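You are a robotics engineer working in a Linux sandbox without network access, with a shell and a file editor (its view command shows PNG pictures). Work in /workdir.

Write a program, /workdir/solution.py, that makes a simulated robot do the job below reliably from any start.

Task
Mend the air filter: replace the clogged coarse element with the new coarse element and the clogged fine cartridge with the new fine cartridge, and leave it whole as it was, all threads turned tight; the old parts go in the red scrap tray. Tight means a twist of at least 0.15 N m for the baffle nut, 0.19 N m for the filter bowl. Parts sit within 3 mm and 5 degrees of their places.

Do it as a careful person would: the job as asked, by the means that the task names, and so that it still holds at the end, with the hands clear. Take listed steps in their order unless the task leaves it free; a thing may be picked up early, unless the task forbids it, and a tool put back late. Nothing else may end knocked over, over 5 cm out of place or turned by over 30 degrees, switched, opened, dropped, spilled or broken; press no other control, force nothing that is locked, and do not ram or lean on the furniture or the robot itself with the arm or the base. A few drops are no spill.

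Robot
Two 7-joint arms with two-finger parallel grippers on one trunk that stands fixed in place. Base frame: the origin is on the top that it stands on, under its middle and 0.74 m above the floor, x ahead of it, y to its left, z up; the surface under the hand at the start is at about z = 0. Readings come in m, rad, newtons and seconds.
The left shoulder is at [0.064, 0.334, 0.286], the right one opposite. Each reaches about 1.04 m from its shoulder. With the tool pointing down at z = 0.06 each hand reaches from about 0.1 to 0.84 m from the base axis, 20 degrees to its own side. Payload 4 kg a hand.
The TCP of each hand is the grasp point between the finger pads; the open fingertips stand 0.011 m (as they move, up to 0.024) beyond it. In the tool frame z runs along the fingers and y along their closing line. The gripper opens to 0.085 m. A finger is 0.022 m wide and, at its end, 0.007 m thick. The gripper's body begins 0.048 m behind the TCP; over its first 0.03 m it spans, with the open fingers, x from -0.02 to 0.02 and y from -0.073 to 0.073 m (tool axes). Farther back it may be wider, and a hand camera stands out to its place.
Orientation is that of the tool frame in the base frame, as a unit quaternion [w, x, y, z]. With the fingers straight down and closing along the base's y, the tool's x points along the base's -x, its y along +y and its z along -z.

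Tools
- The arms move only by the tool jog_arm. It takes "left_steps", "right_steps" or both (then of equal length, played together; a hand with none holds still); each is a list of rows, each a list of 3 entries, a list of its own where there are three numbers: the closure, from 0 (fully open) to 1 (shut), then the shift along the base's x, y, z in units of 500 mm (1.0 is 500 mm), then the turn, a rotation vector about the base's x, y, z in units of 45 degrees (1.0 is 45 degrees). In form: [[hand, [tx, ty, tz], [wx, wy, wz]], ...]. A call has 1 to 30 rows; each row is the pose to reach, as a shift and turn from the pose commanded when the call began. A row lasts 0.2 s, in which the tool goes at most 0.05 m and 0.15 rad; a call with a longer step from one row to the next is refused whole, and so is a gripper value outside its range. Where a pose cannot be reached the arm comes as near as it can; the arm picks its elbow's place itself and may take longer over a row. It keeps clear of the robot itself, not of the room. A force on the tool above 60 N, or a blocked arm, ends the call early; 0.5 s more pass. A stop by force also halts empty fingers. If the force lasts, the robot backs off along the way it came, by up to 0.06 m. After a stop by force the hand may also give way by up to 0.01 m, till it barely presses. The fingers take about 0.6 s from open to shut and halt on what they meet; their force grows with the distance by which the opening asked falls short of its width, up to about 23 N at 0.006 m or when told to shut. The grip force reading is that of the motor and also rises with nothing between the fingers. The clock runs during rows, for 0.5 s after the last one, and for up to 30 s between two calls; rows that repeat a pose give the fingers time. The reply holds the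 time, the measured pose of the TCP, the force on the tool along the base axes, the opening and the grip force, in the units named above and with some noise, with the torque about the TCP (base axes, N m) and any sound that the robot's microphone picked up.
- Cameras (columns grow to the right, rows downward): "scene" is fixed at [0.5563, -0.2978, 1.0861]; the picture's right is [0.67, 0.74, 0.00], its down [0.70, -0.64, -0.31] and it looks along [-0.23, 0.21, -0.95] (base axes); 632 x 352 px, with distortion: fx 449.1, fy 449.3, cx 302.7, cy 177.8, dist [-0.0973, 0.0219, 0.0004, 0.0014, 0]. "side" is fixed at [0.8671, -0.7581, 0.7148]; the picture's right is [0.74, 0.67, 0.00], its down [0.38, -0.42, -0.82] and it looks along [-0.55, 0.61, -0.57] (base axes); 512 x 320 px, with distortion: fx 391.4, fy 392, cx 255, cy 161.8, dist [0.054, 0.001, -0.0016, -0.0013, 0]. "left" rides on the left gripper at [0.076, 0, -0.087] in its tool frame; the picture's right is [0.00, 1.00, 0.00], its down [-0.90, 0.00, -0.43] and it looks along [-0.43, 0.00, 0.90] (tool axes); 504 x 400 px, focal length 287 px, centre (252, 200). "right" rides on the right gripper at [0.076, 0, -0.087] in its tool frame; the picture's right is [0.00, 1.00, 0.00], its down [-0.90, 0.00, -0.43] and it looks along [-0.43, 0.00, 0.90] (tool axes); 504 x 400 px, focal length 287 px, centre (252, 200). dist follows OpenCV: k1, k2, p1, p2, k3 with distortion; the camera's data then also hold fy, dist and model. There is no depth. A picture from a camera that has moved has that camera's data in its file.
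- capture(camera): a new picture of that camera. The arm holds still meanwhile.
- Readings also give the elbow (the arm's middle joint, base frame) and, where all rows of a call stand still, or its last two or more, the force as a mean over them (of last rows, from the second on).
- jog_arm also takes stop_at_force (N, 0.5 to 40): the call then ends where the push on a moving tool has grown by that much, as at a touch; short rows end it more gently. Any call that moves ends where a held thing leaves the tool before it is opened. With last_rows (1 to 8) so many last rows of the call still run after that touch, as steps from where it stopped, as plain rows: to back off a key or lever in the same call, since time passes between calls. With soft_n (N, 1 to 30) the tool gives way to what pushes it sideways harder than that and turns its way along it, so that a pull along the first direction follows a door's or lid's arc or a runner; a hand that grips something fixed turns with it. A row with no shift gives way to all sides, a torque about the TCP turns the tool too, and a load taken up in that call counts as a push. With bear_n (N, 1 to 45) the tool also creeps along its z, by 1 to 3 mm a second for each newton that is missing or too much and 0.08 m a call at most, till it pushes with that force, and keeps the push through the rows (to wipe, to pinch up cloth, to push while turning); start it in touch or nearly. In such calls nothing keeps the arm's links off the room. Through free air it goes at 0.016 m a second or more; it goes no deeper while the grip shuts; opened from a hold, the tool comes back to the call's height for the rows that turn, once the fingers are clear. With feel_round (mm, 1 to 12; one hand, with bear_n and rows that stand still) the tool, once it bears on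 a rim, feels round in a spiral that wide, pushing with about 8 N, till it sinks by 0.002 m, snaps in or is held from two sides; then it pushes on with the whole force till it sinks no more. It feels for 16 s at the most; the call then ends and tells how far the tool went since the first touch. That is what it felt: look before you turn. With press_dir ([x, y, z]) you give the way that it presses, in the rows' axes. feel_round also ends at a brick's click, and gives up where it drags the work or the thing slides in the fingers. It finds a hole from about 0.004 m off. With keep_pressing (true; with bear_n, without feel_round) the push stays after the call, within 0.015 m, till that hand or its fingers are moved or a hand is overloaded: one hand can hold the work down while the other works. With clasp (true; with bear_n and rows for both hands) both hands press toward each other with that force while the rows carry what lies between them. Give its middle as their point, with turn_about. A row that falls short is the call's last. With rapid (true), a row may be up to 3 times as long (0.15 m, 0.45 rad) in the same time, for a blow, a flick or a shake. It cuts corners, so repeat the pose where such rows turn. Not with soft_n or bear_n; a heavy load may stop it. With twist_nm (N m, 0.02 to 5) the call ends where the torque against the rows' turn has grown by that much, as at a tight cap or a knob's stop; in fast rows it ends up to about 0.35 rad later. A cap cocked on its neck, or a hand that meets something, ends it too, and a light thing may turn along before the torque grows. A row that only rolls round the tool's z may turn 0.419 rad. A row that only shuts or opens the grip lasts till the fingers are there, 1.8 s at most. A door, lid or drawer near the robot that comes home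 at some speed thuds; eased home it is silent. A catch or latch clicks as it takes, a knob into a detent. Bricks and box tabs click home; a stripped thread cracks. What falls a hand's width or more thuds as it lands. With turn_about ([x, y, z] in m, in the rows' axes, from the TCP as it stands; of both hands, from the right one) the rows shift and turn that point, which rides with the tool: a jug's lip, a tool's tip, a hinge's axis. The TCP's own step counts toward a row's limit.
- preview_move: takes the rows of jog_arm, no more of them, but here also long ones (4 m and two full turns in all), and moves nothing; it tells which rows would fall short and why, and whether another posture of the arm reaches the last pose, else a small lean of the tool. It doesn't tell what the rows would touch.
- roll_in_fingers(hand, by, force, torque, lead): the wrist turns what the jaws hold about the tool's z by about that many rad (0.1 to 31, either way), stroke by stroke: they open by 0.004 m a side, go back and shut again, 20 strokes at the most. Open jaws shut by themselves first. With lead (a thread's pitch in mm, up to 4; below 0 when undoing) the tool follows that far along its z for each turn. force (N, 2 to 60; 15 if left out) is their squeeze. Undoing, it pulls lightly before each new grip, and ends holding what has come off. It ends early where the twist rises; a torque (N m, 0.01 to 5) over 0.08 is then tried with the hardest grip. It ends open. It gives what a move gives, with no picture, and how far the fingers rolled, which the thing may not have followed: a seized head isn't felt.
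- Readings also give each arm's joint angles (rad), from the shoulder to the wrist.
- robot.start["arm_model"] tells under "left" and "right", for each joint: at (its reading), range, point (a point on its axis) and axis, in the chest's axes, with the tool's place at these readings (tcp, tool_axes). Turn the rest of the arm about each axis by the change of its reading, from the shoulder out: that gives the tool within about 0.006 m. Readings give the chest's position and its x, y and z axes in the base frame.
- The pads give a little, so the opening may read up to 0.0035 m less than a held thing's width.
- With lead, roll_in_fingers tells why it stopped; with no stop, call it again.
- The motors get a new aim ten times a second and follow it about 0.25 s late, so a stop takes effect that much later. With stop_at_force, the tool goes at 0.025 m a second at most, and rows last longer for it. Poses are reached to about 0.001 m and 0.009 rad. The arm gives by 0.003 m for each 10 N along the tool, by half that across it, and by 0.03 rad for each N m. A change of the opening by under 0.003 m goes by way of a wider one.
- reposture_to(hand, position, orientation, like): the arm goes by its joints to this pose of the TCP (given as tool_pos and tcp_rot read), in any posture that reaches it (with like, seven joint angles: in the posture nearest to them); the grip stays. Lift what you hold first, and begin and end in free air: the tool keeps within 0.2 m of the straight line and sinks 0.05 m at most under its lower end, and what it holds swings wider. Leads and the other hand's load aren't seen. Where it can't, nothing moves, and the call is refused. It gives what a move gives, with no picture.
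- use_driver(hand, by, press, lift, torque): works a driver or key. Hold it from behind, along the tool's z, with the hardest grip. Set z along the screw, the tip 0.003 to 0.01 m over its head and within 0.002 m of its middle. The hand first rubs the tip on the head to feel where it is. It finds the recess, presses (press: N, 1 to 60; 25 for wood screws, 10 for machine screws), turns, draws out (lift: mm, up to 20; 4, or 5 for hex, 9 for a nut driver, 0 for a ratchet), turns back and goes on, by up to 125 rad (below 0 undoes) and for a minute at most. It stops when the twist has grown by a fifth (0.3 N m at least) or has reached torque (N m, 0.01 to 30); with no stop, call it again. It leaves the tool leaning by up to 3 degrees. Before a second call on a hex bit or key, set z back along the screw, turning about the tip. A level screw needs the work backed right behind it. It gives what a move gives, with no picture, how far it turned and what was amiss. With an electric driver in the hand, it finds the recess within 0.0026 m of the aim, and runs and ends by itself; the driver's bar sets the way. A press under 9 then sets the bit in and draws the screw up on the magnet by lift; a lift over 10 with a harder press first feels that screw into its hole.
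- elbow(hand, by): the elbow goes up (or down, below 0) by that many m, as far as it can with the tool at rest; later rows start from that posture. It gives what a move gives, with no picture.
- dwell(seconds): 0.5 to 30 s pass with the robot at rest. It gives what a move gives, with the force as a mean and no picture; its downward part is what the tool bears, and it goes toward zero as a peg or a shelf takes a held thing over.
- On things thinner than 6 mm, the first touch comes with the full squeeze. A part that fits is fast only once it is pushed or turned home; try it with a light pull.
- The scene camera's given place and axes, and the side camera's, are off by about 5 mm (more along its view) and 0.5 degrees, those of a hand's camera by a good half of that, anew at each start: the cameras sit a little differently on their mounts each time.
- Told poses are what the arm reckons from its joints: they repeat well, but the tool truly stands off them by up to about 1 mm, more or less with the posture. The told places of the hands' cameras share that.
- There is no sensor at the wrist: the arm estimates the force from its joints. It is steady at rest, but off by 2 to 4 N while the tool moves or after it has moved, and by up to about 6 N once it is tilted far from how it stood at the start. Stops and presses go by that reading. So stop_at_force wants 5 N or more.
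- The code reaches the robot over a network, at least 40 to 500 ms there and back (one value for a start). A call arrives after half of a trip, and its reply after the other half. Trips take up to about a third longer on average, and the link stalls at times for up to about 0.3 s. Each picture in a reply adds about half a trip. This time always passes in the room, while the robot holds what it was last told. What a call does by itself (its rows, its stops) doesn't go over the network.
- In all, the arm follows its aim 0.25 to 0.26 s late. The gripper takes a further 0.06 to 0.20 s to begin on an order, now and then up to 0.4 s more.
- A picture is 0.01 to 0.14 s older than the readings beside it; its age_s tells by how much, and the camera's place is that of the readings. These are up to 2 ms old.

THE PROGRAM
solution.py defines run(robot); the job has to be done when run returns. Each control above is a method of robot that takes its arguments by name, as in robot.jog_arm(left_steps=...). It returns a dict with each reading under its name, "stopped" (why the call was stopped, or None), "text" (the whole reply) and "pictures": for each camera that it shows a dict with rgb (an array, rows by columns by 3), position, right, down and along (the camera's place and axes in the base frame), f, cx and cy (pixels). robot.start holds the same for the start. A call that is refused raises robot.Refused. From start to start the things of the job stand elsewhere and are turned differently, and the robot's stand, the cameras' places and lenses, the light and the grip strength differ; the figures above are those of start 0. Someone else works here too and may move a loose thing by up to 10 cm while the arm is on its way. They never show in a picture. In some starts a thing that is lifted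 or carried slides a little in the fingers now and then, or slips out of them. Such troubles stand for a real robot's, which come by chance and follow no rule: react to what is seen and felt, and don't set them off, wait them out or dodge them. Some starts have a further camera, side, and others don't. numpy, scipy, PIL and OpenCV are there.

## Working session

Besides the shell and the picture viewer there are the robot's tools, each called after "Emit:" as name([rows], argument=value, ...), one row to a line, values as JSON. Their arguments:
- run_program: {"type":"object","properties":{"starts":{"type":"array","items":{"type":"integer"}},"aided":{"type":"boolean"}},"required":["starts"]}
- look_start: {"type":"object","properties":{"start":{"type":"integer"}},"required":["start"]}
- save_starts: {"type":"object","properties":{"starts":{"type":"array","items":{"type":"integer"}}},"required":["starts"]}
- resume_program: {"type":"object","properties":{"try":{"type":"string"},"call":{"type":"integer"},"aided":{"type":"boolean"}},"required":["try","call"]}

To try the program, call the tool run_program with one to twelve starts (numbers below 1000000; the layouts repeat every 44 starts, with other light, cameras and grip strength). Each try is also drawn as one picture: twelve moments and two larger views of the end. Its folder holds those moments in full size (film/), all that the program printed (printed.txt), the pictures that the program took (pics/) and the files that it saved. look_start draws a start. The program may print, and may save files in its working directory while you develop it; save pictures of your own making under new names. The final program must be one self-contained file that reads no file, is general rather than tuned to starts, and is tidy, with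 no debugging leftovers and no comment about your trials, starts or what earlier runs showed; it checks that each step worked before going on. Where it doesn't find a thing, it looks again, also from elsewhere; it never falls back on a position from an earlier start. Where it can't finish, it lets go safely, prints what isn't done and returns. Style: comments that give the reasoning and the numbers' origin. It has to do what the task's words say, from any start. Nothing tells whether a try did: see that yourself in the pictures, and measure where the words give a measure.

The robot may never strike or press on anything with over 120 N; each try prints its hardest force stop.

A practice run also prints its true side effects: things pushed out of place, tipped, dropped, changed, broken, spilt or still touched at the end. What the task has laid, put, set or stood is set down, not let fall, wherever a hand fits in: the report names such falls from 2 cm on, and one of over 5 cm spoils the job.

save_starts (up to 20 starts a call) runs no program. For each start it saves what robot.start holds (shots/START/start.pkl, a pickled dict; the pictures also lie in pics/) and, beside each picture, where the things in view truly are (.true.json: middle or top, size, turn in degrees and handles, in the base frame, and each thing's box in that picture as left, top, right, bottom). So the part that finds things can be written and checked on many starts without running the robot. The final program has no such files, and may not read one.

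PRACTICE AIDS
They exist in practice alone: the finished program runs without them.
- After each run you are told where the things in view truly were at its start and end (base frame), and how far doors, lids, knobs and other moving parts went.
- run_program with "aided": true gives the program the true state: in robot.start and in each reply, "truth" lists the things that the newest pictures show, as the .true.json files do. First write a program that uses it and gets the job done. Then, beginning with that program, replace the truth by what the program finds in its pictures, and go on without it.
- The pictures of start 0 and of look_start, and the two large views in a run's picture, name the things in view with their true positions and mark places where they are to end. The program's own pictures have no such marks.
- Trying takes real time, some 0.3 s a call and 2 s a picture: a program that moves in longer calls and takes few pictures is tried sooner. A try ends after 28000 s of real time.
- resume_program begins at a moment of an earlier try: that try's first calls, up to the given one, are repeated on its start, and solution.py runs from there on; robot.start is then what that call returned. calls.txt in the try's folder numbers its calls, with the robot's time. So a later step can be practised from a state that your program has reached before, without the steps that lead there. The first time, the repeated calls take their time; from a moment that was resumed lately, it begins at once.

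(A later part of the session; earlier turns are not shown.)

```bash
cd /workdir && cat src/d_room.py
```

```text
# ---------------------------------------------------------------------------------------- room

class Room:
    """What is known of the workplace."""

    def __init__(self):
        self.plate = self.tray = self.leaflet = self.bin = None     # poses (x, y, yaw)
        self.bin_score = 0.2                # how well the bin has been seen
        self.extent = np.zeros((2, 2))      # the bench's corners in the plate's frame
        self.cells = grid(np.arange(-0.7, 1.1, 0.02), np.arange(-1.0, 1.0, 0.02), [0])
        self.bare = np.zeros(len(self.cells), bool)     # cells that were seen to be plain bench
        self.coarse, self.fine = Station(-1, (0.003, 0.106)), Station(1, (0.006, 0.083))
        self.coarse_bowl = Part("coarse filter's bowl", BOWL, ("dark",), self.coarse, "filter")
        self.fine_bowl = Part("fine filter's bowl", BOWL, ("dark",), self.fine, "filter")
        self.nut = Part("baffle nut", NUT, ("blue",), self.coarse, "filter")
        self.old_element = Part("clogged element", ELEMENT, ("brown",), self.coarse, "filter")
        self.new_element = Part("new element", ELEMENT, ("white",), self.coarse, "lost")
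        self.old_cartridge = Part("clogged cartridge", CARTRIDGE, ("brown", "dark"), self.fine,
                                  "filter")
        self.new_cartridge = Part("new cartridge", CARTRIDGE, ("green", "dark"), self.fine, "lost")
        self.parts = [self.coarse_bowl, self.fine_bowl, self.nut, self.old_element,
                      self.new_element, self.old_cartridge, self.new_cartridge]

    def set_plate(self, pose):
        self.plate = pose
        for station in (self.coarse, self.fine):
            self.set_station(station, placed(pose, [station.side * STATION_OFFSET, 0, 0])[0, 0])

    def set_station(self, station, centre):
        station.centre = at_height(centre, 0)
        for part in self.parts:
            if part.station is station and part.place == "filter":
                self.seat(part)

    def seat(self, part):
        part.place, part.axis = "filter", UP
        part.foot = at_height(part.station.centre, part.kind.seat)

    def local(self, pose, points):
        return (points - at_height(pose, 0)) @ spin(pose[2])

    def within(self, pose, half, points):
        return (np.abs(self.local(pose, points)[..., :2]) < half[:2]).all(axis=-1)

    def on_bench(self, points):
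        flat = self.local(self.plate, points)[..., :2]
        return ((flat > self.extent[0] - 0.02) & (flat < self.extent[1] + 0.02)).all(axis=-1)

    def in_tray(self, point):
        return self.tray is not None and self.within(self.tray, TRAY, point)

    def floor(self, point):
        """The height of what would carry a part that had come to rest at this point."""
        if self.within(self.plate, (0.088, 0.034), point):
            return HOUSING_TOP
        return PLATE[2] * self.within(self.plate, PLATE, point) + TRAY_FLOOR * self.in_tray(point)

    def landing(self, kind, foot, axis):
        """The foot and axis with which a part comes to rest, if it is let go at this pose."""
        middle, stands = foot + axis * kind.height / 2, abs(axis[2]) > 0.5
        sense = 1 if kind.reversible else np.sign(axis[2])
        axis = sense * UP if stands else unit(at_height(axis, 0))
        height = self.floor(middle) + (kind.height / 2 if stands else kind.radius)
        return at_height(middle, height) - axis * kind.height / 2, axis

    def hide_leaflet(self, view):
        """Its drawings of the parts must not be taken for the parts."""
        if self.leaflet is not None:
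            corners = [leaflet_face((-1.04, 1.04), (-0.02, 1.03)),
                       grid((-LEAFLET[0], LEAFLET[0]), [0.193], [0])]
            view.hide_hull(placed(self.leaflet, np.vstack(corners))[0])

    def note_bin(self, view):
        """Keeps the best sight of the parts bin. One from afar is never the best there can be."""
        limit = 0.62 if view.position[2] > 0.55 else 1.0
        seeds = view.blobs("orange", 0.06, 0.002, 0.1, 3)
        seeds = seeds[self.on_bench(seeds) & ~self.within(self.plate, PLATE + 0.08, seeds)]
        if self.bin_score < limit:
            score, pose = find_box(view, "orange", BIN, seeds)
            if score > self.bin_score:
                self.bin, self.bin_score = pose, min(score, limit)

    def note_bench(self, view):
        """Widens the known extent of the bench, and notes where it is bare."""
        points = self.local(self.plate, bench_points(view))[:, :2]
        if len(points) > 200:
            low, high = np.percentile(points, (0.1, 99.9), axis=0)
            self.extent = np.array([np.minimum(self.extent[0], low), np.maximum(self.extent[1], high)])
        self.bare |= view.read(view.colours["bench"] * view.open, self.cells) > 0.8

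    def note_clutter(self, view, point):
        """Notes what a close view shows to be other than bench, within a hand's width of a point."""
        near = np.linalg.norm((self.cells - point)[:, :2], axis=1) < 0.05
        self.bare &= ~(near & (view.read((1 - view.colours["bench"]) * view.open, self.cells) > 0.8))

    def filter_body(self):
        return [block(self.plate, (0, 0, 0), PLATE, 0.002),
                block(self.plate, (0, 0, 0), (0.088, 0.035, HOUSING_TOP), 0.003),   # housings
                block(self.plate, (0, 0, 0), (0.085, 0.05, 0.03), 0.002),           # their clamps
                block(self.plate, (0, 0, 0.035), (0.11, 0.009, 0.009), 0.003)]      # their ports

    def solids(self, skip=()):
        """All that the arms must keep clear of, but for the parts and stations in skip."""
        solids = [rod(*item) for item in MAST]
        if self.plate is None:      # nothing is known yet, so all that is low counts as taken
            return solids + [box(np.zeros(3), (2, 2, 0.28), np.eye(3), 0)]
        # The bench stands in a corner: walls run behind the leaflet and beyond the fine filter's end.
        solids += [block(self.plate, (self.extent[1, 0] + 0.5, 0, 0), (0.5, 3, 3), 0),
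                   block(self.plate, (0, self.extent[1, 1] + 0.51, 0), (3, 0.5, 3), 0)]
        solids += self.filter_body()
        if self.leaflet is not None:    # its face, its back and the hollow between them
            solids += [block(self.leaflet, LEAFLET * (0, 0.5, 0.5), (LEAFLET[0], 0.002, 0.153), 0.012,
                             -np.pi / 6),
                       block(self.leaflet, (0, 0.172, 0.13), (LEAFLET[0], 0.02, 0.133), 0.012),
                       block(self.leaflet, (0, 0.12, 0), (LEAFLET[0], 0.06, 0.09), 0.012)]
        for x, y in ((-1, 0), (1, 0), (0, -1), (0, 1)) if self.tray is not None else ():
            solids.append(block(self.tray, (TRAY - 0.003) * (x, y, 0),
                                np.where((x, y, 0), 0.003, TRAY), 0.004))
        if self.bin is not None:        # a poor fit may be off by 0.07 m, a good one by 0.015 m
            solids.append(block(self.bin, (0, 0, 0), BIN,
                                np.interp(self.bin_score, (0.45, 0.65), (0.07, 0.015))))
        for station in (self.coarse, self.fine):
            if station not in skip:
                solids.append(drum(station.centre, UP, 0.022, 0.071, 0.002))        # the neck
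                solids.append(drum(station.centre, UP, *station.pin, 0.002))
        solids += [drum(part.foot, part.axis, part.kind.radius, part.kind.height, 0.003)
                   for part in self.parts
                   if part.place in ("filter", "bench", "tray") and part not in skip
                   and not (part.place == "filter" and part.station in skip)]
        return solids


# ------------------------------------------------------------------------------------ planning

LYING = (np.pi / 2, -np.pi / 2)     # how far a part is tipped when it lies


@dataclass
class Reach:
    """A pose to work at, which the hand enters and leaves straight up and down."""
    arm: Arm
    pos: np.ndarray
    rot: np.ndarray
    lift: float             # how far above it the hand arrives
    opening: float          # of the fingers, when they are not holding
    postures: np.ndarray    # above it, and at it
    cost: float
    turn: float = 0.0       # how far the hand may roll there

    @property
    def above(self):
        return self.pos + self.lift * UP


def in_field(pos, rot, points):
    """For each pose of a hand, which points are in its camera's picture, clear of the fingers."""
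    local = (points - pos[:, None]) @ rot - CAMERA
    along, down = local @ (-0.43, 0, 0.9), local @ (-0.9, 0, -0.43)
    return (np.abs(local[..., 1]) < 0.7 * along) & (np.abs(down + 0.25 * along) < 0.3 * along)


class Planner:
    """Chooses poses that an arm can reach with room to spare."""

    def __init__(self, room, arms):
        self.room, self.arms = room, arms
        self.failed = []        # reaches that the hand did not get to, so others are better

    def other(self, arm):
        return self.arms[arm is self.arms[0]]

    def solids(self, arm, skip=()):
        """Of the other arm only the column counts here; the rest of it can make way."""
        return self.room.solids(skip) + [rod(*item) for item in column(self.other(arm).chain)]

    def rate(self, arm, pos, rot, lift, on_hand, skip, slack=0.0):
        """Postures above and at each pose, and a cost that grows as room gets short."""
        pos, chain = np.broadcast_to(pos, (len(rot), 3)), arm.chain
        low = chain.inverse(pos, rot)
        high, cost = low.copy(), np.full(len(low), np.inf)
        good = chain.usable(low)
        if good.any():
            high[good] = chain.inverse(pos[good] + lift * UP, rot[good], low[good])
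            good &= chain.usable(high)
        if good.any():
            way = np.linspace(low[good], high[good], 4).reshape(-1, 7)
            room, height = (value.reshape(4, -1).min(axis=0)
                            for value in arm.clearance(way, on_hand, self.solids(arm, skip)))
            cost[good] = np.where((room > -slack) & (height > -0.001),
                                  3 * np.maximum(1 - room / 0.025, 0) ** 2 + 0.05 * high[good, 6] ** 2
                                  + 0.1 * np.abs(high[good, 6] - arm.joints[6]), np.inf)
        for reach in self.failed:
            alike = (np.linalg.norm(pos - reach.pos, axis=1) < 0.03) & (
                (rot * reach.rot).sum(axis=(1, 2)) > 1 + 2 * np.cos(0.45))
            cost += 2 * (alike & (reach.arm is arm))
        return np.stack([high, low], axis=1), cost

    def sweep(self, arm, pos, lift, opening, skip, turns):
        """An upright reach at which the hand can roll by one of the turns, the larger the better."""
        count = 32
        rot = hand_rotation(np.arange(count) * TURN / count)
        postures, cost = self.rate(arm, pos, rot, lift, hand_balls(opening), skip)
        options = []
        for turn in turns:
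            steps = round(turn / TURN * count)
            worst = np.max([np.roll(cost, -step) for step in range(min(steps, 0), max(steps, 0) + 1)],
                           axis=0) + 0.3 * cost + abs(turns[0]) - abs(turn)
            k = np.argmin(worst)
            options.append(Reach(arm, pos, rot[k], lift, opening, postures[k], worst[k],
                                 steps * TURN / count))
        best = min(options, key=lambda reach: reach.cost)
        return best if np.isfinite(best.cost) else None

    def at_filter(self, part, arm, sense):
        """The reach for taking a part off the filter (sense 1) or putting it on (sense -1)."""
        kind, station = part.kind, part.station
        # Up there a load clears the pin and the parts beneath it, and empty fingers clear the part.
        lift = max(station.pin[1] - kind.seat, kind.height - kind.grip + 0.021) + 0.02
        turns = sense * np.array([2.75, 2.35, 1.95, 1.55, 1.0] if kind.pitch else [0.0])
        return self.sweep(arm, at_height(station.centre, kind.seat + kind.grip), lift,
                          kind.width + 0.018, (station,), turns)

    def from_above(self, part, arm, foot):
        """The reach for taking a standing part with two grips that cross."""
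        kind = part.kind
        options = [self.sweep(arm, foot + kind.grip * UP, HOVER - kind.grip, kind.width + spare,
                              (part,), (1.57, -1.57, 1.0, -1.0)) for spare in (0.024, 0.014)]
        options = [reach for reach in options if reach]
        return min(options, key=lambda reach: reach.cost - 80 * reach.opening, default=None)

    def grasps(self, part, arm):
        """The best reach for each way of holding a part as it stands or lies."""
        kind, level = part.kind, self.room.floor(part.middle)
        leans = (0, 0.3, -0.3, 0.6, -0.6, 0.8, -0.8, 1.0)
        heading = np.arctan2(part.axis[1], part.axis[0])
        # Each way is a lean, the yaws that will do, and the points on the part that will do.
        if part.lying:
            point = part.foot + part.axis * min(kind.height / 2, 0.04)
            ways = [(lean, [heading + yaw], [point]) for lean in leans for yaw in (0, np.pi)]
            if kind.height < FULL_OPENING - 0.02:   # end to end, if it has rolled against something
                points = part.middle + np.outer((0, 0.005, -0.005), np.cross(UP, part.axis))
                ways += [(lean, heading + np.array([-1, 1]) * np.pi / 2, points) for lean in leans]
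        else:
            point = at_height(part.foot, level + kind.grip - 0.017)
            ways = [(lean, np.arange(24) * TURN / 24, [point]) for lean in leans]
        body = [drum(part.foot, part.axis, kind.radius, kind.height, 0)]
        # The solids are padded. Where the part itself is, there must be room for a finger as well.
        balls = part_balls(kind, part.foot, part.axis)
        slack = np.clip(0.003 - gaps(self.solids(arm, (part,)), balls[:, :3], balls[:, 3]).min(),
                        0, 0.016)
        reaches = []
        for lean, yaws, points in ways:
            # The point goes 6 mm inside of the pads' ends, whose corners stay 3 mm above the floor.
            lowest = level + 0.003 + 0.006 * np.cos(lean) + 0.012 * abs(np.sin(lean))
            rot = hand_rotation(np.repeat(yaws, len(points)), lean)
            pos = np.tile(np.maximum(points, (-9, -9, lowest)), (len(yaws), 1)) - 0.017 * rot[:, :, 2]
            options, lift, span = [], max(HOVER - pos[0, 2], 0.07), part.span(rot[0])
            for spare in (0.022, 0.012):
                balls = hand_balls(span + spare)
                postures, cost = self.rate(arm, pos, rot, lift, balls, (part,), slack)
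                palm = balls[12:, :3] @ rot.transpose(0, 2, 1) + pos[:, None]
                cost[gaps(body, palm, balls[12:, 3]).min(axis=1) < 0.002] = np.inf
                k = np.argmin(cost)
                options.append(Reach(arm, pos[k], rot[k], lift, span + spare, postures[k], cost[k]
                                     + 2 * abs(lean) + 80 * (0.022 - spare) + (span != kind.width)))
                if cost[k] < 1:
                    break
            reaches.append(min(options, key=lambda reach: reach.cost))
        return [reach for reach in reaches if np.isfinite(reach.cost)]

    def placings(self, arm, part, hold, points, costs, tips, lift=0.065):
        """Reaches that set a held part down on the points, tipped so far from upright; best first."""
        kind, (foot, axis), reaches = part.kind, hold, []
        end_on = abs(axis[1]) > 0.7
        opening = (kind.height if end_on else kind.width) + 0.016
        balls = np.vstack([hand_balls(opening), part_balls(kind, foot, axis)])
        for tipped in tips if len(points) else ():
            lean = (np.arctan2(axis[0], -axis[2]) + tipped + np.pi) % TURN - np.pi
            if end_on:      # it stays level however the hand leans
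                lean = 0.0 if tipped == LYING[0] else np.inf
            if abs(lean) > 1.3:
                continue
            which, yaws = grid(range(len(points)), np.arange(16) * TURN / 16).T
            which, rot = which.astype(int), hand_rotation(yaws, lean)
            middle = foot + axis * kind.height / 2
            height = kind.height / 2 * abs(np.cos(tipped)) + kind.radius * abs(np.sin(tipped))
            # The fingertips may touch down first, if that leaves the part only a few mm to fall.
            tips_below = (balls[:12, 3] - (balls[:12, :3] - middle) @ rot[0, 2]).max()
            pos = points[which] + np.clip(tips_below, height, height + 0.009) * UP - rot @ middle
            postures, cost = self.rate(arm, pos, rot, lift, balls, (part,))
            reaches += [Reach(arm, pos[k], rot[k], lift, opening, postures[k], cost[k] + costs[which[k]])
                        for k in np.flatnonzero(np.isfinite(cost))]
        return sorted(reaches, key=lambda reach: reach.cost)

    def in_tray(self, arm, part, hold):
        """The reach that puts a held part in the tray: standing, else a little aslant, else lying."""
        offsets = grid(np.linspace(-0.057, 0.057, 7), np.linspace(-0.036, 0.036, 5), [TRAY_FLOOR])
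        points = placed(self.room.tray, offsets)[0]
        costs = 3 * np.linalg.norm(points - part.station.centre, axis=1)
        for tips in ((0, np.pi), (0.16, -0.16), LYING):
            for reach in self.placings(arm, part, hold, points, costs, tips, 0.055):
                return reach
        return None

    def spots(self, part, arms):
        """Free places on the bench that these arms reach, the roomiest near its filter first."""
        room = self.room
        shape = len(np.unique(room.cells[:, 0])), -1
        # Gaps left by small things close up; a hand's width is kept from the bench's edge.
        bare = cv2.morphologyEx(room.bare.reshape(shape).astype(np.uint8), cv2.MORPH_CLOSE,
                                np.ones((3, 3), np.uint8))
        cells = room.cells[cv2.erode(bare, np.ones((5, 5), np.uint8)).ravel() > 0]
        edge = room.local(room.plate, cells)[:, :2]
        edge = np.minimum(edge - room.extent[0], room.extent[1] - edge).min(axis=1)
        solids = self.solids(arms[0], (part,)) + [rod(*item) for item in column(arms[0].chain)]
        space = np.min([gaps(solids, cells + height * UP, 0) for height in (0.01, 0.06, 0.13)], axis=0)
        cost = (3 * np.linalg.norm(cells - part.station.centre, axis=1)
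                + 3 * ramp(space, 0.11, 0.04) ** 2 + ramp(edge, 0.13, 0.05))
        cost[(space < 0.045) | (edge < 0.05)] = np.inf
        for arm in arms:
            out = np.linalg.norm((cells - arm.chain.points[0])[:, :2], axis=1)
            cost += ramp(out, 0.3, 0.24) + ramp(out, 0.6, 0.7) + np.where(
                (out < 0.245) | (out > 0.7), np.inf, 0)
        chosen = []
        for k in np.argsort(cost)[:np.isfinite(cost).sum()]:
            if all(np.linalg.norm(cells[k] - cells[j]) > 0.035 for j in chosen):
                chosen.append(k)
            if len(chosen) == 12:
                break
        return cells[chosen], cost[chosen]

    def handy_spots(self, part, giver, taker):
        """Free places from which the taker can pick the part up from above."""
        points, costs = self.spots(part, [giver, taker])
        for k, point in enumerate(points):
            reach = self.from_above(part, taker, point)
            costs[k] += reach.cost if reach else np.inf
            if np.isfinite(costs[:k + 1]).sum() == 4:
                costs[k + 1:] = np.inf
                break
        return points[np.isfinite(costs)], costs[np.isfinite(costs)]

    def standing(self, arm, part, hold, spots):
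        return self.placings(arm, part, hold, *spots, (0, np.pi) if part.kind.reversible else (0,))

    def aside(self, arm, part, hold, taker):
        """The reach that leaves a held part handy for the taker.

        It is stood up if the hold allows that, or else laid so that the next grasp will.
        """
        spots = self.handy_spots(part, arm, taker)
        for reach in self.standing(arm, part, hold, spots):
            return reach
        options = self.placings(arm, part, hold, *spots, LYING)
        for reach in options[:24:2]:
            foot, axis = self.room.landing(part.kind, reach.pos + reach.rot @ hold[0], reach.rot @ hold[1])
            laid = replace(part, foot=foot, axis=axis)
            if any(self.standing(arm, part, laid.hold(grasp.pos, grasp.rot), spots)
                   for grasp in self.grasps(laid, arm) if grasp.cost < 4):
                return reach
        return next(iter(options), None)

    def any_grasps(self, part, taker):
        """Either arm's grasps, the best first, each with the hold that it gives."""
        grasps = sorted((reach for arm in self.arms for reach in self.grasps(part, arm)),
                        key=lambda reach: reach.cost + 1.5 * (reach.arm is not taker))
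        return [(reach, part.hold(reach.pos, reach.rot)) for reach in grasps]

    def shifting(self, part, taker):
        """A grasp after which a part can be left handier for the taker; standing, if possible."""
        grasps = self.any_grasps(part, taker)
        spots = {arm: self.handy_spots(part, arm, taker) for arm in {reach.arm for reach, _ in grasps}}
        # A part that is hemmed in is better moved first than grasped aslant with no room to spare.
        for reach, hold in grasps:
            if reach.cost < grasps[0][0].cost + 4 and self.standing(reach.arm, part, hold, spots[reach.arm]):
                return reach
        for reach, hold in grasps:
            if self.placings(reach.arm, part, hold, *spots[reach.arm], LYING + (0,)):
                return reach
        return None

    def for_fitting(self, part, taker):
        """A grasp, and whether it is the last: one that holds the part upright and centred."""
        reach = part.upright and self.from_above(part, taker, part.foot)
        return (reach, True) if reach and reach.cost < 4 else (self.shifting(part, taker), False)

    def for_scrapping(self, part, taker):
        """A grasp, and whether it is the last: one with which the part can go in the tray."""
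        for reach, hold in self.any_grasps(part, taker)[:8]:
            if self.in_tray(reach.arm, part, hold):
                return reach, True
        return self.shifting(part, taker), False

    def work_zone(self, arm):
        """The space that an arm is likely to need, as solids."""
        room = self.room
        points = [room.coarse.centre, room.fine.centre]
        points += [part.foot for part in room.parts if part.place == "bench"]
        points += [] if room.tray is None else [room.tray]
        shoulder = arm.chain.points[1]
        return [solid for point in points for solid in (
            rod(at_height(point, 0), at_height(point, 0.45), 0.09),
            rod(at_height(point, 0.45), at_height((shoulder + at_height(point, 0)) / 2, 0.65), 0.06))]

    def rests(self, arm, needed):
        """Postures in which an idle arm is less in the other's way than now, the best first."""
        chain, now = arm.chain, arm.joints
        bearing, out, height = grid(np.arange(24) * TURN / 24, (0.2, 0.3, 0.42), (0.34, 0.44)).T
        pos = at_height(chain.points[0], 0) + out[:, None] * spin(bearing)[:, :, 0] + np.outer(height, UP)
        joints = chain.inverse(pos, hand_rotation(bearing))
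        joints = np.vstack([joints * [1, 1, 1, 1, 1, 1, 0] + [0, 0, 0, 0, 0, 0, roll]
                            for roll in (-1.6, 0, 1.6)])
        joints = np.vstack([now, joints[chain.usable(joints)]])
        centres, radii = arm_balls(chain, joints, arm.on_hand())
        solids = self.solids(arm) + self.other(arm).solids()
        room = arm.clearance(joints, arm.on_hand(), solids)[0]
        cost = (30 * ramp(gaps(needed, centres, radii).min(axis=1), 0.06, -0.06)
                + (ramp(gaps(self.work_zone(self.other(arm)), centres, radii), 0.1, -0.1) ** 2).sum(axis=1)
                + 2 * ramp(room, 0.06, 0.02) + 0.15 * np.linalg.norm(joints - now, axis=1))
        cost[1:] += np.where(room[1:] > 0.02, 1.0, np.inf)
        joints, cost, staying = joints[cost < cost[0]], cost[cost < cost[0]], cost[0]
        if len(joints):     # one that lies beyond the mast or the other arm is hard to get to
            way = np.linspace(now, joints, 10)[2:].reshape(-1, 7)
            cost += 6 * (arm.clearance(way, arm.on_hand(), solids)[0].reshape(8, -1).min(axis=0) < 0)
        return [joints[k] for k in np.argsort(cost) if cost[k] < staying]

    def viewpoints(self, interest):
        """Reaches from which a hand camera sees most of the cells of interest, the best first."""
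        cells, reaches = self.room.cells[interest > 0], []
        bearing, out, yaw = grid(np.arange(16) * TURN / 16, (0.27, 0.4, 0.55), np.arange(6) * TURN / 6).T
        rot = hand_rotation(bearing + yaw)
        for arm in self.arms:
            pos = at_height(arm.chain.points[0], 0.3) + out[:, None] * spin(bearing)[:, :, 0]
            postures, cost = self.rate(arm, pos, rot, 0.0, arm.on_hand(), ())
            effort = 1 + 0.1 * np.linalg.norm(postures[:, 0] - arm.joints, axis=1)
            gain = in_field(pos, rot, cells) @ interest[interest > 0] / effort
            reaches += [Reach(arm, pos[k], rot[k], 0.0, arm.opening, postures[k], -gain[k])
                        for k in np.flatnonzero(cost < 1)]
        return sorted(reaches, key=lambda reach: reach.cost)

    def close_views(self, part):
        """Reaches from which a hand camera has a clear view of a part, the best first."""
        bearing, out, yaw, height, lean = grid(np.arange(8) * TURN / 8, (0.04, 0.12, 0.2),
                                               np.arange(8) * TURN / 8, (0.16, 0.25), (0, 0.5, -0.5)).T
        rot = hand_rotation(yaw, lean)
        pos = at_height(part.middle, 0) + out[:, None] * spin(bearing)[:, :, 0] + np.outer(height, UP)
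        sight = pos + rot @ CAMERA - part.middle
        effort = 10 * np.linalg.norm(sight, axis=1) + np.abs(lean)
        if not part.sure:
            effort += 4 * ramp(np.abs(unit(sight) @ part.axis), 0.6, 0.4)
        useful = np.flatnonzero(in_field(pos, rot, part.middle[None])[:, 0])
        rays = part.middle + np.linspace(0.15, 1, 18)[:, None, None] * sight[useful]
        reaches = []
        for arm in self.arms:
            solids = self.solids(arm, (part,)) + [rod(*item) for item in column(arm.chain)]
            postures, cost = self.rate(arm, pos[useful], rot[useful], 0.0, arm.on_hand(), ())
            cost += (effort[useful] + 2 * np.linalg.norm(pos[useful] - arm.pos, axis=1)
                     + 4 * ramp(gaps(solids, rays, 0).min(axis=0), 0.015, -0.005))
            reaches += [Reach(arm, pos[useful[k]], rot[useful[k]], 0.0, arm.opening, postures[k], cost[k])
                        for k in np.flatnonzero(np.isfinite(cost))]
        return sorted(reaches, key=lambda reach: reach.cost)
```

```bash
cd /workdir && sed -n 1,340p src/e_job.py
```

```text
# ----------------------------------------------------------------------------------------- job

class Job:
    def __init__(self, robot):
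        self.robot = robot
        readings = dict(robot.start)
        self.arms = [Arm(robot, side, readings) for side in ("left", "right")]
        self.room = Room()
        self.planner = Planner(self.room, self.arms)
        self.fixed = [name for name in ("scene", "side") if name in robot.start["pictures"]]
        self.offsets = {}       # corrections to the told places of the fixed cameras

    # ---- seeing

    def view(self, camera, picture):
        view = View(picture)
        view.position += self.offsets.get(camera, 0)
        balls = [np.column_stack([np.linspace(one, other, 30), np.full(30, radius)])
                 for one, other, radius in MAST + [r for arm in self.arms for r in column(arm.chain)]]
        for arm in self.arms:
            on_hand = arm.on_hand()
            centres, radii = arm_balls(arm.chain, arm.joints, on_hand)
            centres[0, :len(on_hand)] = on_hand[:, :3] @ arm.rot.T + arm.pos
            own = np.column_stack([centres[0], radii])
            # A hand's camera sees its own fingers and load, but not what it is mounted on.
            balls.append(own[:len(on_hand)][on_hand[:, 2] > -0.08] if camera == arm.side else own)
        balls = np.vstack(balls)
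        view.hide_robot(balls[:, :3], balls[:, 3])
        return view

    def capture(self, camera):
        return self.view(camera, self.robot.capture(camera=camera)["pictures"][camera])

    def look(self, camera):
        view = self.capture(camera)
        self.room.hide_leaflet(view)
        self.room.note_bin(view)
        return view

    def survey(self):
        """Finds the filter, and then the room around it."""
        room = self.room
        views = {name: self.view(name, picture)
                 for name, picture in self.robot.start["pictures"].items()}
        for count in range(5):
            plate = find_plate(views.values())
            if plate is not None:
                room.set_plate(plate)
                return self.map_room(views)
            # The arms hide it. Drawn in high up they show more, and turned they look another way.
            for arm in self.arms:
                shoulder = at_height(arm.chain.points[1], 0.42)
                self.move_high(arm, shoulder + (0.2 + 0.05 * count, 0, 0), count * TURN / 5)
            views = {name: self.capture(name) for name in views}
        raise Setback("the filter is nowhere to be seen")

    def move_high(self, arm, pos, yaw):
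        rot = hand_rotation(yaw + np.array([0, np.pi]))
        postures, cost = self.planner.rate(arm, pos, rot, 0.0, arm.on_hand(), ())
        k = np.argmin(cost)
        if np.isfinite(cost[k]):
            self.go(arm, postures[k, 0], pos, rot[k])

    def map_room(self, views):
        """Lines the fixed cameras up with the plate, and finds all else that these views show."""
        room = self.room
        for name in self.fixed:
            fit = fit_plate(views[name], room.plate)
            if fit is not None:
                shift = at_height(room.plate - fit, 0)
                views[name].position += shift
                self.offsets[name] = self.offsets.get(name, 0) + shift
        leaflet = find_leaflet(views.values(), room.plate)
        room.leaflet = room.leaflet if leaflet is None else leaflet
        for view in views.values():
            room.hide_leaflet(view)
            room.note_bench(view)
        for view in views.values():
            room.note_bin(view)
        self.spot_tray(views.values())
        for part in (room.new_element, room.new_cartridge):
            self.spot_part(part, views.values())

    def spot_tray(self, views):
        score, tray = max((find_box(view, "red", TRAY, view.blobs("red", TRAY[2], 0.002, 0.05, 3))
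                           for view in views), key=lambda result: result[0])
        if score > 0.45:
            room = self.room
            for part in room.parts:
                if part.place == "tray":        # what is in it goes along with it
                    part.foot = part.foot + at_height(tray - room.tray, 0)
            room.tray = tray
        return score > 0.45

    def fits(self, part, view, near):
        """Yields scored poses (score, foot, axis) that a loose part may have in this view."""
        room, kind, shown = self.room, part.kind, view.open.copy()
        for other in room.parts:
            if (other is not part and other.place in ("filter", "bench", "tray")
                    and set(other.colours) & set(part.colours)):
                balls = part_balls(other.kind, other.foot, other.axis)[:, :3]
                view.hide_hull(balls + 0.4 * (balls - other.middle))
        seeds = [seed for level in (0.0, HOUSING_TOP) for seed in part_seeds(view, part, level)
                 if abs(room.floor(seed) - level) < 0.01 and room.on_bench(seed)]
        if near:
            seeds = [part.anchor] + [seed for seed in seeds
                                     if 0.012 < np.linalg.norm((seed - part.anchor)[:2]) < 0.14]
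        fits = list(find_part(view, part, [at_height(seed, room.floor(seed)) for seed in seeds]))
        view.open = shown
        fixtures = room.filter_body() + [rod(*item) for arm in self.arms for item in column(arm.chain)]
        for score, foot, axis in fits:
            fit = replace(part, foot=foot, axis=axis)
            if gaps(fixtures, fit.middle, 0) < min(kind.radius, kind.height / 2) - 0.008:
                continue
            # From some sides a standing and a lying part look alike; then it stays as it was.
            score -= 0.06 * (fit.lying != part.lying and not part.fallen)
            score -= 0.2 * sum(np.linalg.norm(fit.middle - miss) < 0.03 for miss in part.misses)
            if part.foot is not None:   # less evidence will do where it is expected
                moved = np.linalg.norm((fit.anchor - part.anchor)[:2])
                score += near * ramp(moved, 0.045, 0.025) - 0.08 * moved
            yield score, foot, axis

    def spot_part(self, part, views, near=0.0):
        """Looks for a loose part all over the bench, or with that much trust near its last place."""
        fits = [(*fit, view) for view in views for fit in self.fits(part, view, near)]
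        score, foot, axis, view = max(fits, key=lambda fit: fit[0], default=(0, None, None, None))
        if score < 0.6:
            return False
        same = axis @ part.axis
        part.foot, part.axis = foot, axis
        if part is self.room.new_cartridge:
            sense = find_foot(view, part)
            part.sure = bool(sense or (part.sure and abs(same) > 0.8 and part.place != "lost"))
            if (sense or same) < 0:
                part.turn_over()
        part.place = "tray" if self.room.in_tray(part.middle) else "bench"
        return True

    def confirm(self, part, view):
        """Whether a close view shows the part about where it should be. If not, it is lost."""
        if not self.spot_part(part, [view], near=0.18):
            part.misses.append(part.middle)
            part.place = "lost"
        return part.place != "lost"

    def inspect(self, part):
        """Goes for a close look at a part, and for another if its ends could not be told apart."""
        for _ in range(3):
            arm = self.visit(self.planner.close_views(part))
            if arm and not self.confirm(part, self.look(arm.side)):
                return False
            if part.sure or not arm:
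                break
        part.sure = True        # a wrong guess will show once it stands
        return True

    def tour(self, around):
        """Yields ever new views: first from where the cameras are, then of what is still unseen."""
        room, cells = self.room, self.room.cells
        interest = room.on_bench(cells) / (1 + (np.linalg.norm((cells - around)[:, :2], axis=1) / 0.2) ** 2)
        interest[gaps(self.planner.solids(self.arms[0]), cells + 0.075 * UP, 0) < 0] *= 0.1
        arm, from_afar = min(self.arms, key=lambda arm: np.linalg.norm(arm.pos - around)), 0.0
        for count in range(12):
            for camera in ([arm.side] if arm else []) + (self.fixed if count % 2 == 0 else []):
                view = self.look(camera)
                yield view
                seen = view.read(view.colours["bench"] * view.open, cells)
                if camera in self.fixed:
                    from_afar = np.maximum(from_afar, seen)
                else:
                    interest *= 1 - 0.7 * seen
            arm = self.visit(self.planner.viewpoints(interest * (1 - 0.7 * from_afar)))
            if arm:
                interest[in_field(arm.pos[None], arm.rot[None], cells)[0]] *= 0.4

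    def seek(self, part):
        """Searches the bench for a part. What seems to be it from afar is checked from close by."""
        last = replace(part)
        for view in self.tour(self.room.coarse.centre if part.foot is None else part.foot):
            while self.spot_part(part, [view]):
                if self.inspect(part):
                    return
                part.foot, part.axis = last.foot, last.axis
        part.misses.clear()
        raise Setback(f"the {part.name} is nowhere to be seen")

    def seek_tray(self):
        room = self.room
        if not any(self.spot_tray([view]) for view in self.tour(room.fine.centre)):
            raise Setback("the scrap tray is nowhere to be seen")

    # ---- moving

    def go(self, arm, goal, pos, rot):
        """Takes an arm to a posture by a free way. Tells whether there was one."""
        solids = self.planner.solids(arm) + self.planner.other(arm).solids()
        on_hand = arm.on_hand()
        path = route(arm.chain, arm.joints, goal, on_hand,
                     lambda joints: np.minimum(*arm.clearance(joints, on_hand, solids)),
                     arm.part is not None)
        if path:
            arm.drive(path, pos, rot)
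        return bool(path)

    def make_way(self, arm, postures):
        """Has the other arm stand clear of this one's way through the postures."""
        other = self.planner.other(arm)
        way = np.vstack([np.linspace(one, two, 4) for one, two in zip(postures, postures[1:])])
        tcp, _, points, _ = arm.chain.forward(way)
        needed = [solid for k in range(len(way)) for solid in (
            rod(points[k, 1], points[k, 3], 0.06), rod(points[k, 3], points[k, 5], 0.055),
            rod(points[k, 5], tcp[k], 0.1))]
        for goal in self.planner.rests(other, needed)[:4]:
            if self.go(other, goal, *(item[0] for item in other.chain.forward(goal)[:2])):
                return

    def travel(self, reach):
        """Brings the hand to above a reach."""
        arm = reach.arm
        if np.linalg.norm(arm.pos - reach.above) > 0.03:
            self.make_way(arm, [arm.joints, *reach.postures])
        self.planner.failed.append(reach)       # till it is proved otherwise
        if not self.go(arm, reach.postures[0], reach.above, reach.rot):
            raise Setback(f"the {arm.side} arm has no free way to {reach.above.round(2)}")
        self.planner.failed.pop()

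    def visit(self, reaches):
        """Goes to one of the first of these reaches, and tells with which arm."""
        for reach in reaches[:20:4]:
            with suppress(Setback):
                self.travel(reach)
                return reach.arm
        return None

    def approach(self, reach):
        """Brings the empty hand to above a reach, with the fingers set for it."""
        if abs(reach.arm.opening - reach.opening) > 0.003:
            reach.arm.open(reach.opening)
        self.travel(reach)

    def descend(self, reach):
        arm = reach.arm
        if arm.probe(reach.pos[2], 10) and arm.probe(reach.pos[2], 10):
            self.planner.failed.append(reach)
            raise Setback(f"something is under the {arm.side} hand at {arm.pos.round(3)}")
        if not arm.arrive():
            arm.glide(reach.pos, reach.rot)

    def lower(self, arm, height):
        """Lowers the load till it touches, and tells how far above the expected height that is.

        An early stop may be the force reading's own error, so it is tried once more, harder.
        """
        for force in (6, 9):
            if not arm.probe(height - 0.012, force):
                raise Setback(f"nothing bears the {arm.part.name} where it should")
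            if arm.pos[2] < height + 0.002:
                break
        return arm.pos[2] - height

    def let_go(self, reach):
        reach.arm.open(reach.opening)
        reach.arm.glide(at_height(reach.arm.pos, reach.above[2]))

    # ---- loose parts

    def look_around(self, reach, skip=None):
        """Looks down from above a reach, since what is near it may have been moved meanwhile."""
        view = self.look(reach.arm.side)
        for part in self.room.parts:
            if (part is not skip and part.place in ("bench", "tray") and view.shows(part)
                    and np.linalg.norm((part.foot - reach.pos)[:2]) < 0.2):
                self.spot_part(part, [view], near=0.05)
        return view

    def set_down(self, arm, plan):
        """Sets the load down where the plan has it after a look from above."""
        room, part, looked_from = self.room, arm.part, None
        for _ in range(6):
            reach = plan()
            if not reach:
                break
            self.travel(reach)
            if looked_from is not None and np.linalg.norm(reach.pos - looked_from) < 0.05:
                return self.touch_down(reach)
            looked_from, view = reach.pos, self.look_around(reach)
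            if room.in_tray(reach.pos):
                self.check_tray(view)
            else:
                room.note_clutter(view, arm.foot)
        raise Setback(f"there is no place for the {part.name}")

    def check_tray(self, view):
        if not (self.spot_tray([view]) or self.spot_tray([self.look(name) for name in self.fixed])):
            self.room.tray = None
            raise Setback("the scrap tray has gone")

    def touch_down(self, reach):
        room, arm, part = self.room, reach.arm, reach.arm.part
        arm.glide(reach.pos + 0.02 * UP, reach.rot)
        if self.lower(arm, reach.pos[2]) > MOST_SLIDE:
            room.bare &= np.linalg.norm((room.cells - arm.foot)[:, :2], axis=1) > 0.03
            raise Setback(f"something is under the {part.name}")
        part.foot, part.axis = room.landing(part.kind, arm.foot, arm.rot @ arm.hold[1])
        part.place = "tray" if room.in_tray(part.middle) else "bench"
        self.let_go(reach)

    def put_aside(self, arm, taker=None):
        part = arm.part
        self.set_down(arm, lambda: self.planner.aside(arm, part, arm.hold, taker or part.station.arm))

    def grasp(self, part, reach):
        """Takes a part and lifts it.

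        A grip centres a standing part only along the closing line, so if the hand can roll there, a
        second grip follows across the first; after it the part's axis is the tool's.
        """
        arm = reach.arm
        self.descend(reach)
        try:
            arm.shut(part)
        except Setback:
            part.misses.append(part.middle)
            raise
        if reach.turn:
            for sense in (1,) if abs(reach.turn) > 1.4 else (1, -1, 1):
                arm.regrip(part, reach.pos, sense * reach.turn)
            part.foot = at_height(arm.pos, part.foot[2])
        arm.carry(part)
        arm.glide(reach.pos + 0.06 * UP)

    def fetch(self, part, plan, taker):
        """Gets a loose part into a hand as the plan wants it, if need be after moving it first."""
        seen_by = None
        for _ in range(20):
            if part.lying and not part.sure:
                self.inspect(part)
            if part.place == "lost":
                self.seek(part)
```

```bash
cd /workdir && sed -n 340,650p src/e_job.py
```

```text
                self.seek(part)
            reach, last = plan(part, taker)
            if not reach:
                part.place = "lost"     # it may not be just where it is thought to be
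                raise Setback(f"no hand can get at the {part.name}")
            # It may have been moved at any time, so the last look is from right above it.
            seen = seen_by is reach.arm and np.linalg.norm(reach.arm.pos - reach.above) < 0.03
            self.approach(reach)
            if seen:
                self.grasp(part, reach)
                if last:
                    return reach.arm
                self.put_aside(reach.arm, taker)
                seen_by = None
            else:
                view = self.look_around(reach, part)
                there = self.confirm(part, view) if view.shows(part) else self.inspect(part)
                seen_by = reach.arm if there else None
        raise Setback(f"the {part.name} could not be picked up")

    # ---- the filter

    def at_filter(self, part, sense):
        reach = self.planner.at_filter(part, part.station.arm, sense)
        if not reach:
            raise Setback(f"there is no room to work at the {part.name}")
        return reach

    def choose_arms(self):
        """Each filter gets the arm that has most room at it; one arm for both saves making way."""
        room, costs = self.room, {}
        for arm, bowl in itertools.product(self.arms, (room.coarse_bowl, room.fine_bowl)):
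            reach = self.planner.at_filter(bowl, arm, 1)
            out = np.linalg.norm((bowl.foot - arm.chain.points[0])[:2])
            costs[arm, bowl.station] = (reach.cost if reach else 99) + 2 * ramp(out, 0.3, 0.22) + out
        room.coarse.arm, room.fine.arm = min(
            itertools.product(self.arms, repeat=2),
            key=lambda pair: (costs[pair[0], room.coarse] + costs[pair[1], room.fine]
                              + 5 * (pair[0] is not pair[1])))

    def prepare(self):
        """Sees everything that the job needs before the filter is opened."""
        room = self.room
        if room.plate is None:
            self.survey()
        for _ in range(3):
            self.choose_arms()
            reach = self.at_filter(room.coarse_bowl, 1)
            self.approach(reach)
            views = {name: self.capture(name) for name in self.fixed + [reach.arm.side]}
            plate = fit_plate(views[reach.arm.side], room.plate)
            if plate is None:
                room.plate = None
                raise Setback("the filter does not show from close by")
            swapped = nut_vote(views[reach.arm.side], plate) < -0.1
            if swapped:
                room.extent = -room.extent[::-1]
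            room.set_plate(plate + [0, 0, np.pi * swapped])
            self.map_room(views)
            if not swapped:
                break
        if room.tray is None:
            self.seek_tray()
        for part in (room.new_element, room.new_cartridge):
            if part.place == "lost":
                self.seek(part)

    def feel_axis(self, part, reach):
        """Finds a filter's axis by touch: a grip on a fixed part draws the hand onto its middle.

        One grip tells the place along its closing line, so two that cross tell all of it.
        """
        room, arm, station = self.room, reach.arm, part.station
        lines, places = [arm.rot[:2, 1]], [arm.rot[:2, 1] @ arm.pos[:2]]
        for sense in (1, -1) * 3:
            arm.regrip(part, reach.pos, sense * min(reach.turn, np.pi / 2))
            lines, places = [lines[-1], arm.rot[:2, 1]], [places[-1], arm.rot[:2, 1] @ arm.pos[:2]]
            before, reach.pos = reach.pos, at_height(np.linalg.solve(lines, places), reach.pos[2])
            if sense < 0 and np.linalg.norm(reach.pos - before) < 0.001:
                break
        if not room.coarse.felt:    # the whole plate was seen off by as much
            room.set_plate(room.plate + at_height(reach.pos - station.centre, 0))
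        room.set_station(station, reach.pos)
        station.felt = True

    def unscrew(self, part, reach):
        """Turns stroke by stroke till the part follows a light pull."""
        arm, kind = reach.arm, part.kind
        lead = kind.pitch * reach.turn / TURN
        pos, rows = reach.pos + np.clip(part.rise, 0, kind.travel) * UP, []
        for _ in range(int(1.5 * kind.travel / lead) + 2):
            part.rise += lead
            end = reach.pos + np.clip(part.rise, 0, kind.travel) * UP
            rows += arm.rolling(pos, reach.rot, reach.turn, end[2] - pos[2])
            # Pulled 3 mm, the arm gives and the part feels 10 N if the thread still holds.
            arm.send(rows + [(1.0, end + 0.003 * UP, rows[-1][2])] * 2)
            arm.check_grip(part)
            if arm.pos[2] > end[2] + 0.0016:
                return
            pos, rows = end, arm.regripping(kind, end, -reach.turn)
        raise Setback(f"the {part.name} does not come off its thread")

    def take_off(self, part):
        """Takes a part off the filter and lifts it clear."""
        reach, kind, station = self.at_filter(part, 1), part.kind, part.station
        arm = reach.arm
        self.approach(reach)
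        try:
            self.descend(replace(reach, pos=reach.pos + np.clip(part.rise, 0, kind.travel) * UP))
            arm.shut(part)
        except Setback:
            if part.fallen:
                part.place = "lost"
            elif not self.room.coarse.felt:
                self.room.plate = None
            raise
        part.fallen = False
        if not station.felt:
            self.feel_axis(part, reach)
        if kind.pitch:
            self.unscrew(part, reach)
        part.foot = arm.pos - kind.grip * UP
        arm.carry(part)
        if arm.probe(reach.above[2], 20) and arm.probe(reach.above[2], 20):
            arm.part = None
            self.room.seat(part)
            raise Setback(f"the {part.name} is stuck")
        arm.arrive()
        return arm

    def insert(self, part, reach):
        """Lowers a held part onto its stud, spigot or neck, and feels round if it sits on the rim."""
        arm, kind = reach.arm, part.kind
        self.travel(reach)
        home = kind.seat + kind.travel + arm.pos[2] - arm.foot[2]
        self.lower(arm, home)
        for feeling in (False, True):
            if feeling:
                arm.press(10, feel_round=5)
            if arm.pos[2] < home + MOST_SLIDE and (not kind.pitch or self.start_thread(part, reach)):
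                return
        raise Setback(f"the {part.name} does not go onto its place")

    def start_thread(self, part, reach):
        """Makes the first stroke, slowly and with a light push, and tells if the thread has taken."""
        arm, kind = reach.arm, part.kind
        centre, (pos, rot) = part.station.centre, (arm.pos - 0.0015 * UP, arm.aim[1])
        lead = kind.pitch * reach.turn / TURN
        arm.send([(1.0, centre + spin(share * reach.turn) @ (pos - centre) + share * lead * UP,
                   spin(share * reach.turn) @ rot) for share in np.linspace(0, 1, 22)])
        height, (pos, rot) = arm.pos[2], arm.aim
        arm.send([(1.0, at_height(pos, height + 0.003), rot)] * 2)
        if arm.pos[2] > height + 0.0016:
            arm.send(arm.rolling(*arm.aim, -reach.turn))
            return False
        arm.send([(1.0, at_height(pos, height), rot)])
        part.rise = kind.travel + lead
        return True

    def tighten(self, part, reach, twist):
        """Tells whether the part stands this twist. The hand ends open."""
        arm, angle = reach.arm, min(0.7, abs(reach.turn) / 2)
        arm.regrip(part, reach.pos + max(part.rise, 0) * UP, arm.roll_to(spin(reach.turn / 2) @ reach.rot))
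        tight = arm.call("roll_in_fingers", "rose to the torque", hand=arm.side, by=angle, force=60,
                         torque=twist)
        arm.open(part.kind.width + 0.01)
        part.rise -= 0 if tight else part.kind.pitch * angle / TURN
        return tight

    def screw_home(self, part, reach):
        """Turns stroke by stroke till the twist rises, then tightens."""
        arm, kind = reach.arm, part.kind
        lead = kind.pitch * reach.turn / TURN
        # The first grip may be one in which the part has slid, so the fingers open where they are.
        arm.open(kind.width + 0.01)
        while part.rise > -0.25 * kind.travel:
            pos = reach.pos + max(part.rise, 0) * UP
            arm.regrip(part, pos, arm.roll_to(reach.rot))
            stopped = arm.send(arm.rolling(pos, arm.aim[1], reach.turn, max(lead, -max(part.rise, 0))),
                               "torque grew", twist_nm=0.25)
            part.rise -= kind.pitch * arm.roll_to(reach.rot) / TURN
            if (stopped or part.rise < 0) and self.tighten(part, reach, kind.twists[0]):
                break
        else:       # it must be home by now, so the fingers are too weak for the twist aimed at
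            if not any(self.tighten(part, reach, twist) for twist in kind.twists[1:]):
                raise Setback(f"the {part.name} does not get tight")
        if part.rise > 0.35 * kind.travel:
            raise Setback(f"the {part.name} jammed before it was home")

    # ---- the steps

    def remove(self, part):
        """Takes a part off and stands it on the bench."""
        if self.room.plate is None:
            self.prepare()
        if part.place == "filter":
            self.put_aside(self.take_off(part))
        elif part.place == "lost":
            self.seek(part)

    def scrap(self, part):
        """Takes a clogged part off and puts it in the tray, with the other arm if it is too far."""
        planner = self.planner
        taker = min(self.arms, key=lambda arm: abs(
            np.linalg.norm((self.room.tray - arm.chain.points[0])[:2]) - 0.45))
        arm = self.take_off(part) if part.place == "filter" else None
        if arm and not planner.in_tray(arm, part, arm.hold):
            self.put_aside(arm, taker)
        if part.place == "lost":
            self.seek(part)
        if part.place == "tray" and not planner.any_grasps(part, taker):
            return      # it has fallen in, and the fingers do not fit in beside it
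        if part.place != "hand":
            arm = self.fetch(part, planner.for_scrapping, taker)
        self.set_down(arm, lambda: planner.in_tray(arm, part, arm.hold))
        self.spot_part(part, [self.look(arm.side)], near=0.18)
        if part.place != "tray":
            raise Setback(f"the {part.name} is not in the tray")

    def fit(self, part):
        """Puts a part on the filter and turns it tight. What a setback left there comes off first."""
        arm, kind = part.station.arm, part.kind
        if part.place == "filter":
            self.take_off(part)
        else:
            self.fetch(part, self.planner.for_fitting, arm)
        reach = self.at_filter(part, -1)
        self.insert(part, reach)
        if not kind.pitch:
            arm.press(15)
        arm.part = None
        self.room.seat(part)
        if kind.pitch:
            self.screw_home(part, reach)
        self.let_go(reach)

    def recover(self):
        """After a setback: hands up, loads on the bench, and nothing taken for granted."""
        for arm in self.arms:
            part = arm.part
            if arm.lost_load:
                arm.part, part.place, part.foot, part.fallen = None, "lost", arm.foot, True
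                if np.linalg.norm((part.foot - part.station.centre)[:2]) < 0.01:
                    self.room.seat(part)        # it has most likely fallen straight onto its place
                self.robot.dwell(seconds=2)     # it may roll for a while
            if not arm.part and arm.closure == 1:
                arm.open(max(arm.opening + 0.016, 0.05))
            if arm.pos[2] < 0.2:
                arm.rise(min(arm.pos[2] + 0.09, 0.21))
            if arm.part:
                self.put_aside(arm)
        if self.room.plate is not None and self.room.tray is None:
            self.seek_tray()

    def withdraw(self):
        """Takes the hands well clear of everything."""
        with suppress(Setback):
            self.recover()
        for arm in self.arms:
            if arm.part:    # there is no good place for it, so it goes onto whatever is below
                arm.probe(arm.pos[2] - arm.foot[2], 8)
                arm.open(arm.opening + 0.016)
                arm.rise(arm.pos[2] + 0.09)
            if arm.pos[2] < 0.29:
                self.move_high(arm, at_height(arm.pos, 0.3), np.arctan2(-arm.rot[0, 1], arm.rot[1, 1]))

    def attempt(self, step, *arguments):
        """Runs a step till it works, eight times at the most."""
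        for count in range(8):
            try:
                if count:
                    self.recover()
                step(*arguments)
                return True
            except Setback as setback:
                print(f"Setback: {setback}")
        return False

    def run(self):
        room = self.room
        # Assembly follows the leaflet: element, nut, cartridge, bowls.
        steps = [("find the filter, the tray and the new parts", self.prepare),
                 ("take off the coarse filter's bowl", self.remove, room.coarse_bowl),
                 ("take off the baffle nut", self.remove, room.nut),
                 ("put the clogged element in the tray", self.scrap, room.old_element),
                 ("fit the new element", self.fit, room.new_element),
                 ("tighten the baffle nut", self.fit, room.nut),
                 ("take off the fine filter's bowl", self.remove, room.fine_bowl),
                 ("put the clogged cartridge in the tray", self.scrap, room.old_cartridge),
                 ("fit the new cartridge", self.fit, room.new_cartridge),
                 ("tighten the fine filter's bowl", self.fit, room.fine_bowl),
                 ("tighten the coarse filter's bowl", self.fit, room.coarse_bowl)]
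        while steps and self.attempt(*steps[0][1:]):
            steps.pop(0)
        self.attempt(self.withdraw)
        if steps:
            print("Not done: " + "; ".join(step[0] for step in steps) + ".")
        else:
            print("Both inserts are replaced, all threads are tight, the old parts are in the tray.")


def run(robot):
    Job(robot).run()
```

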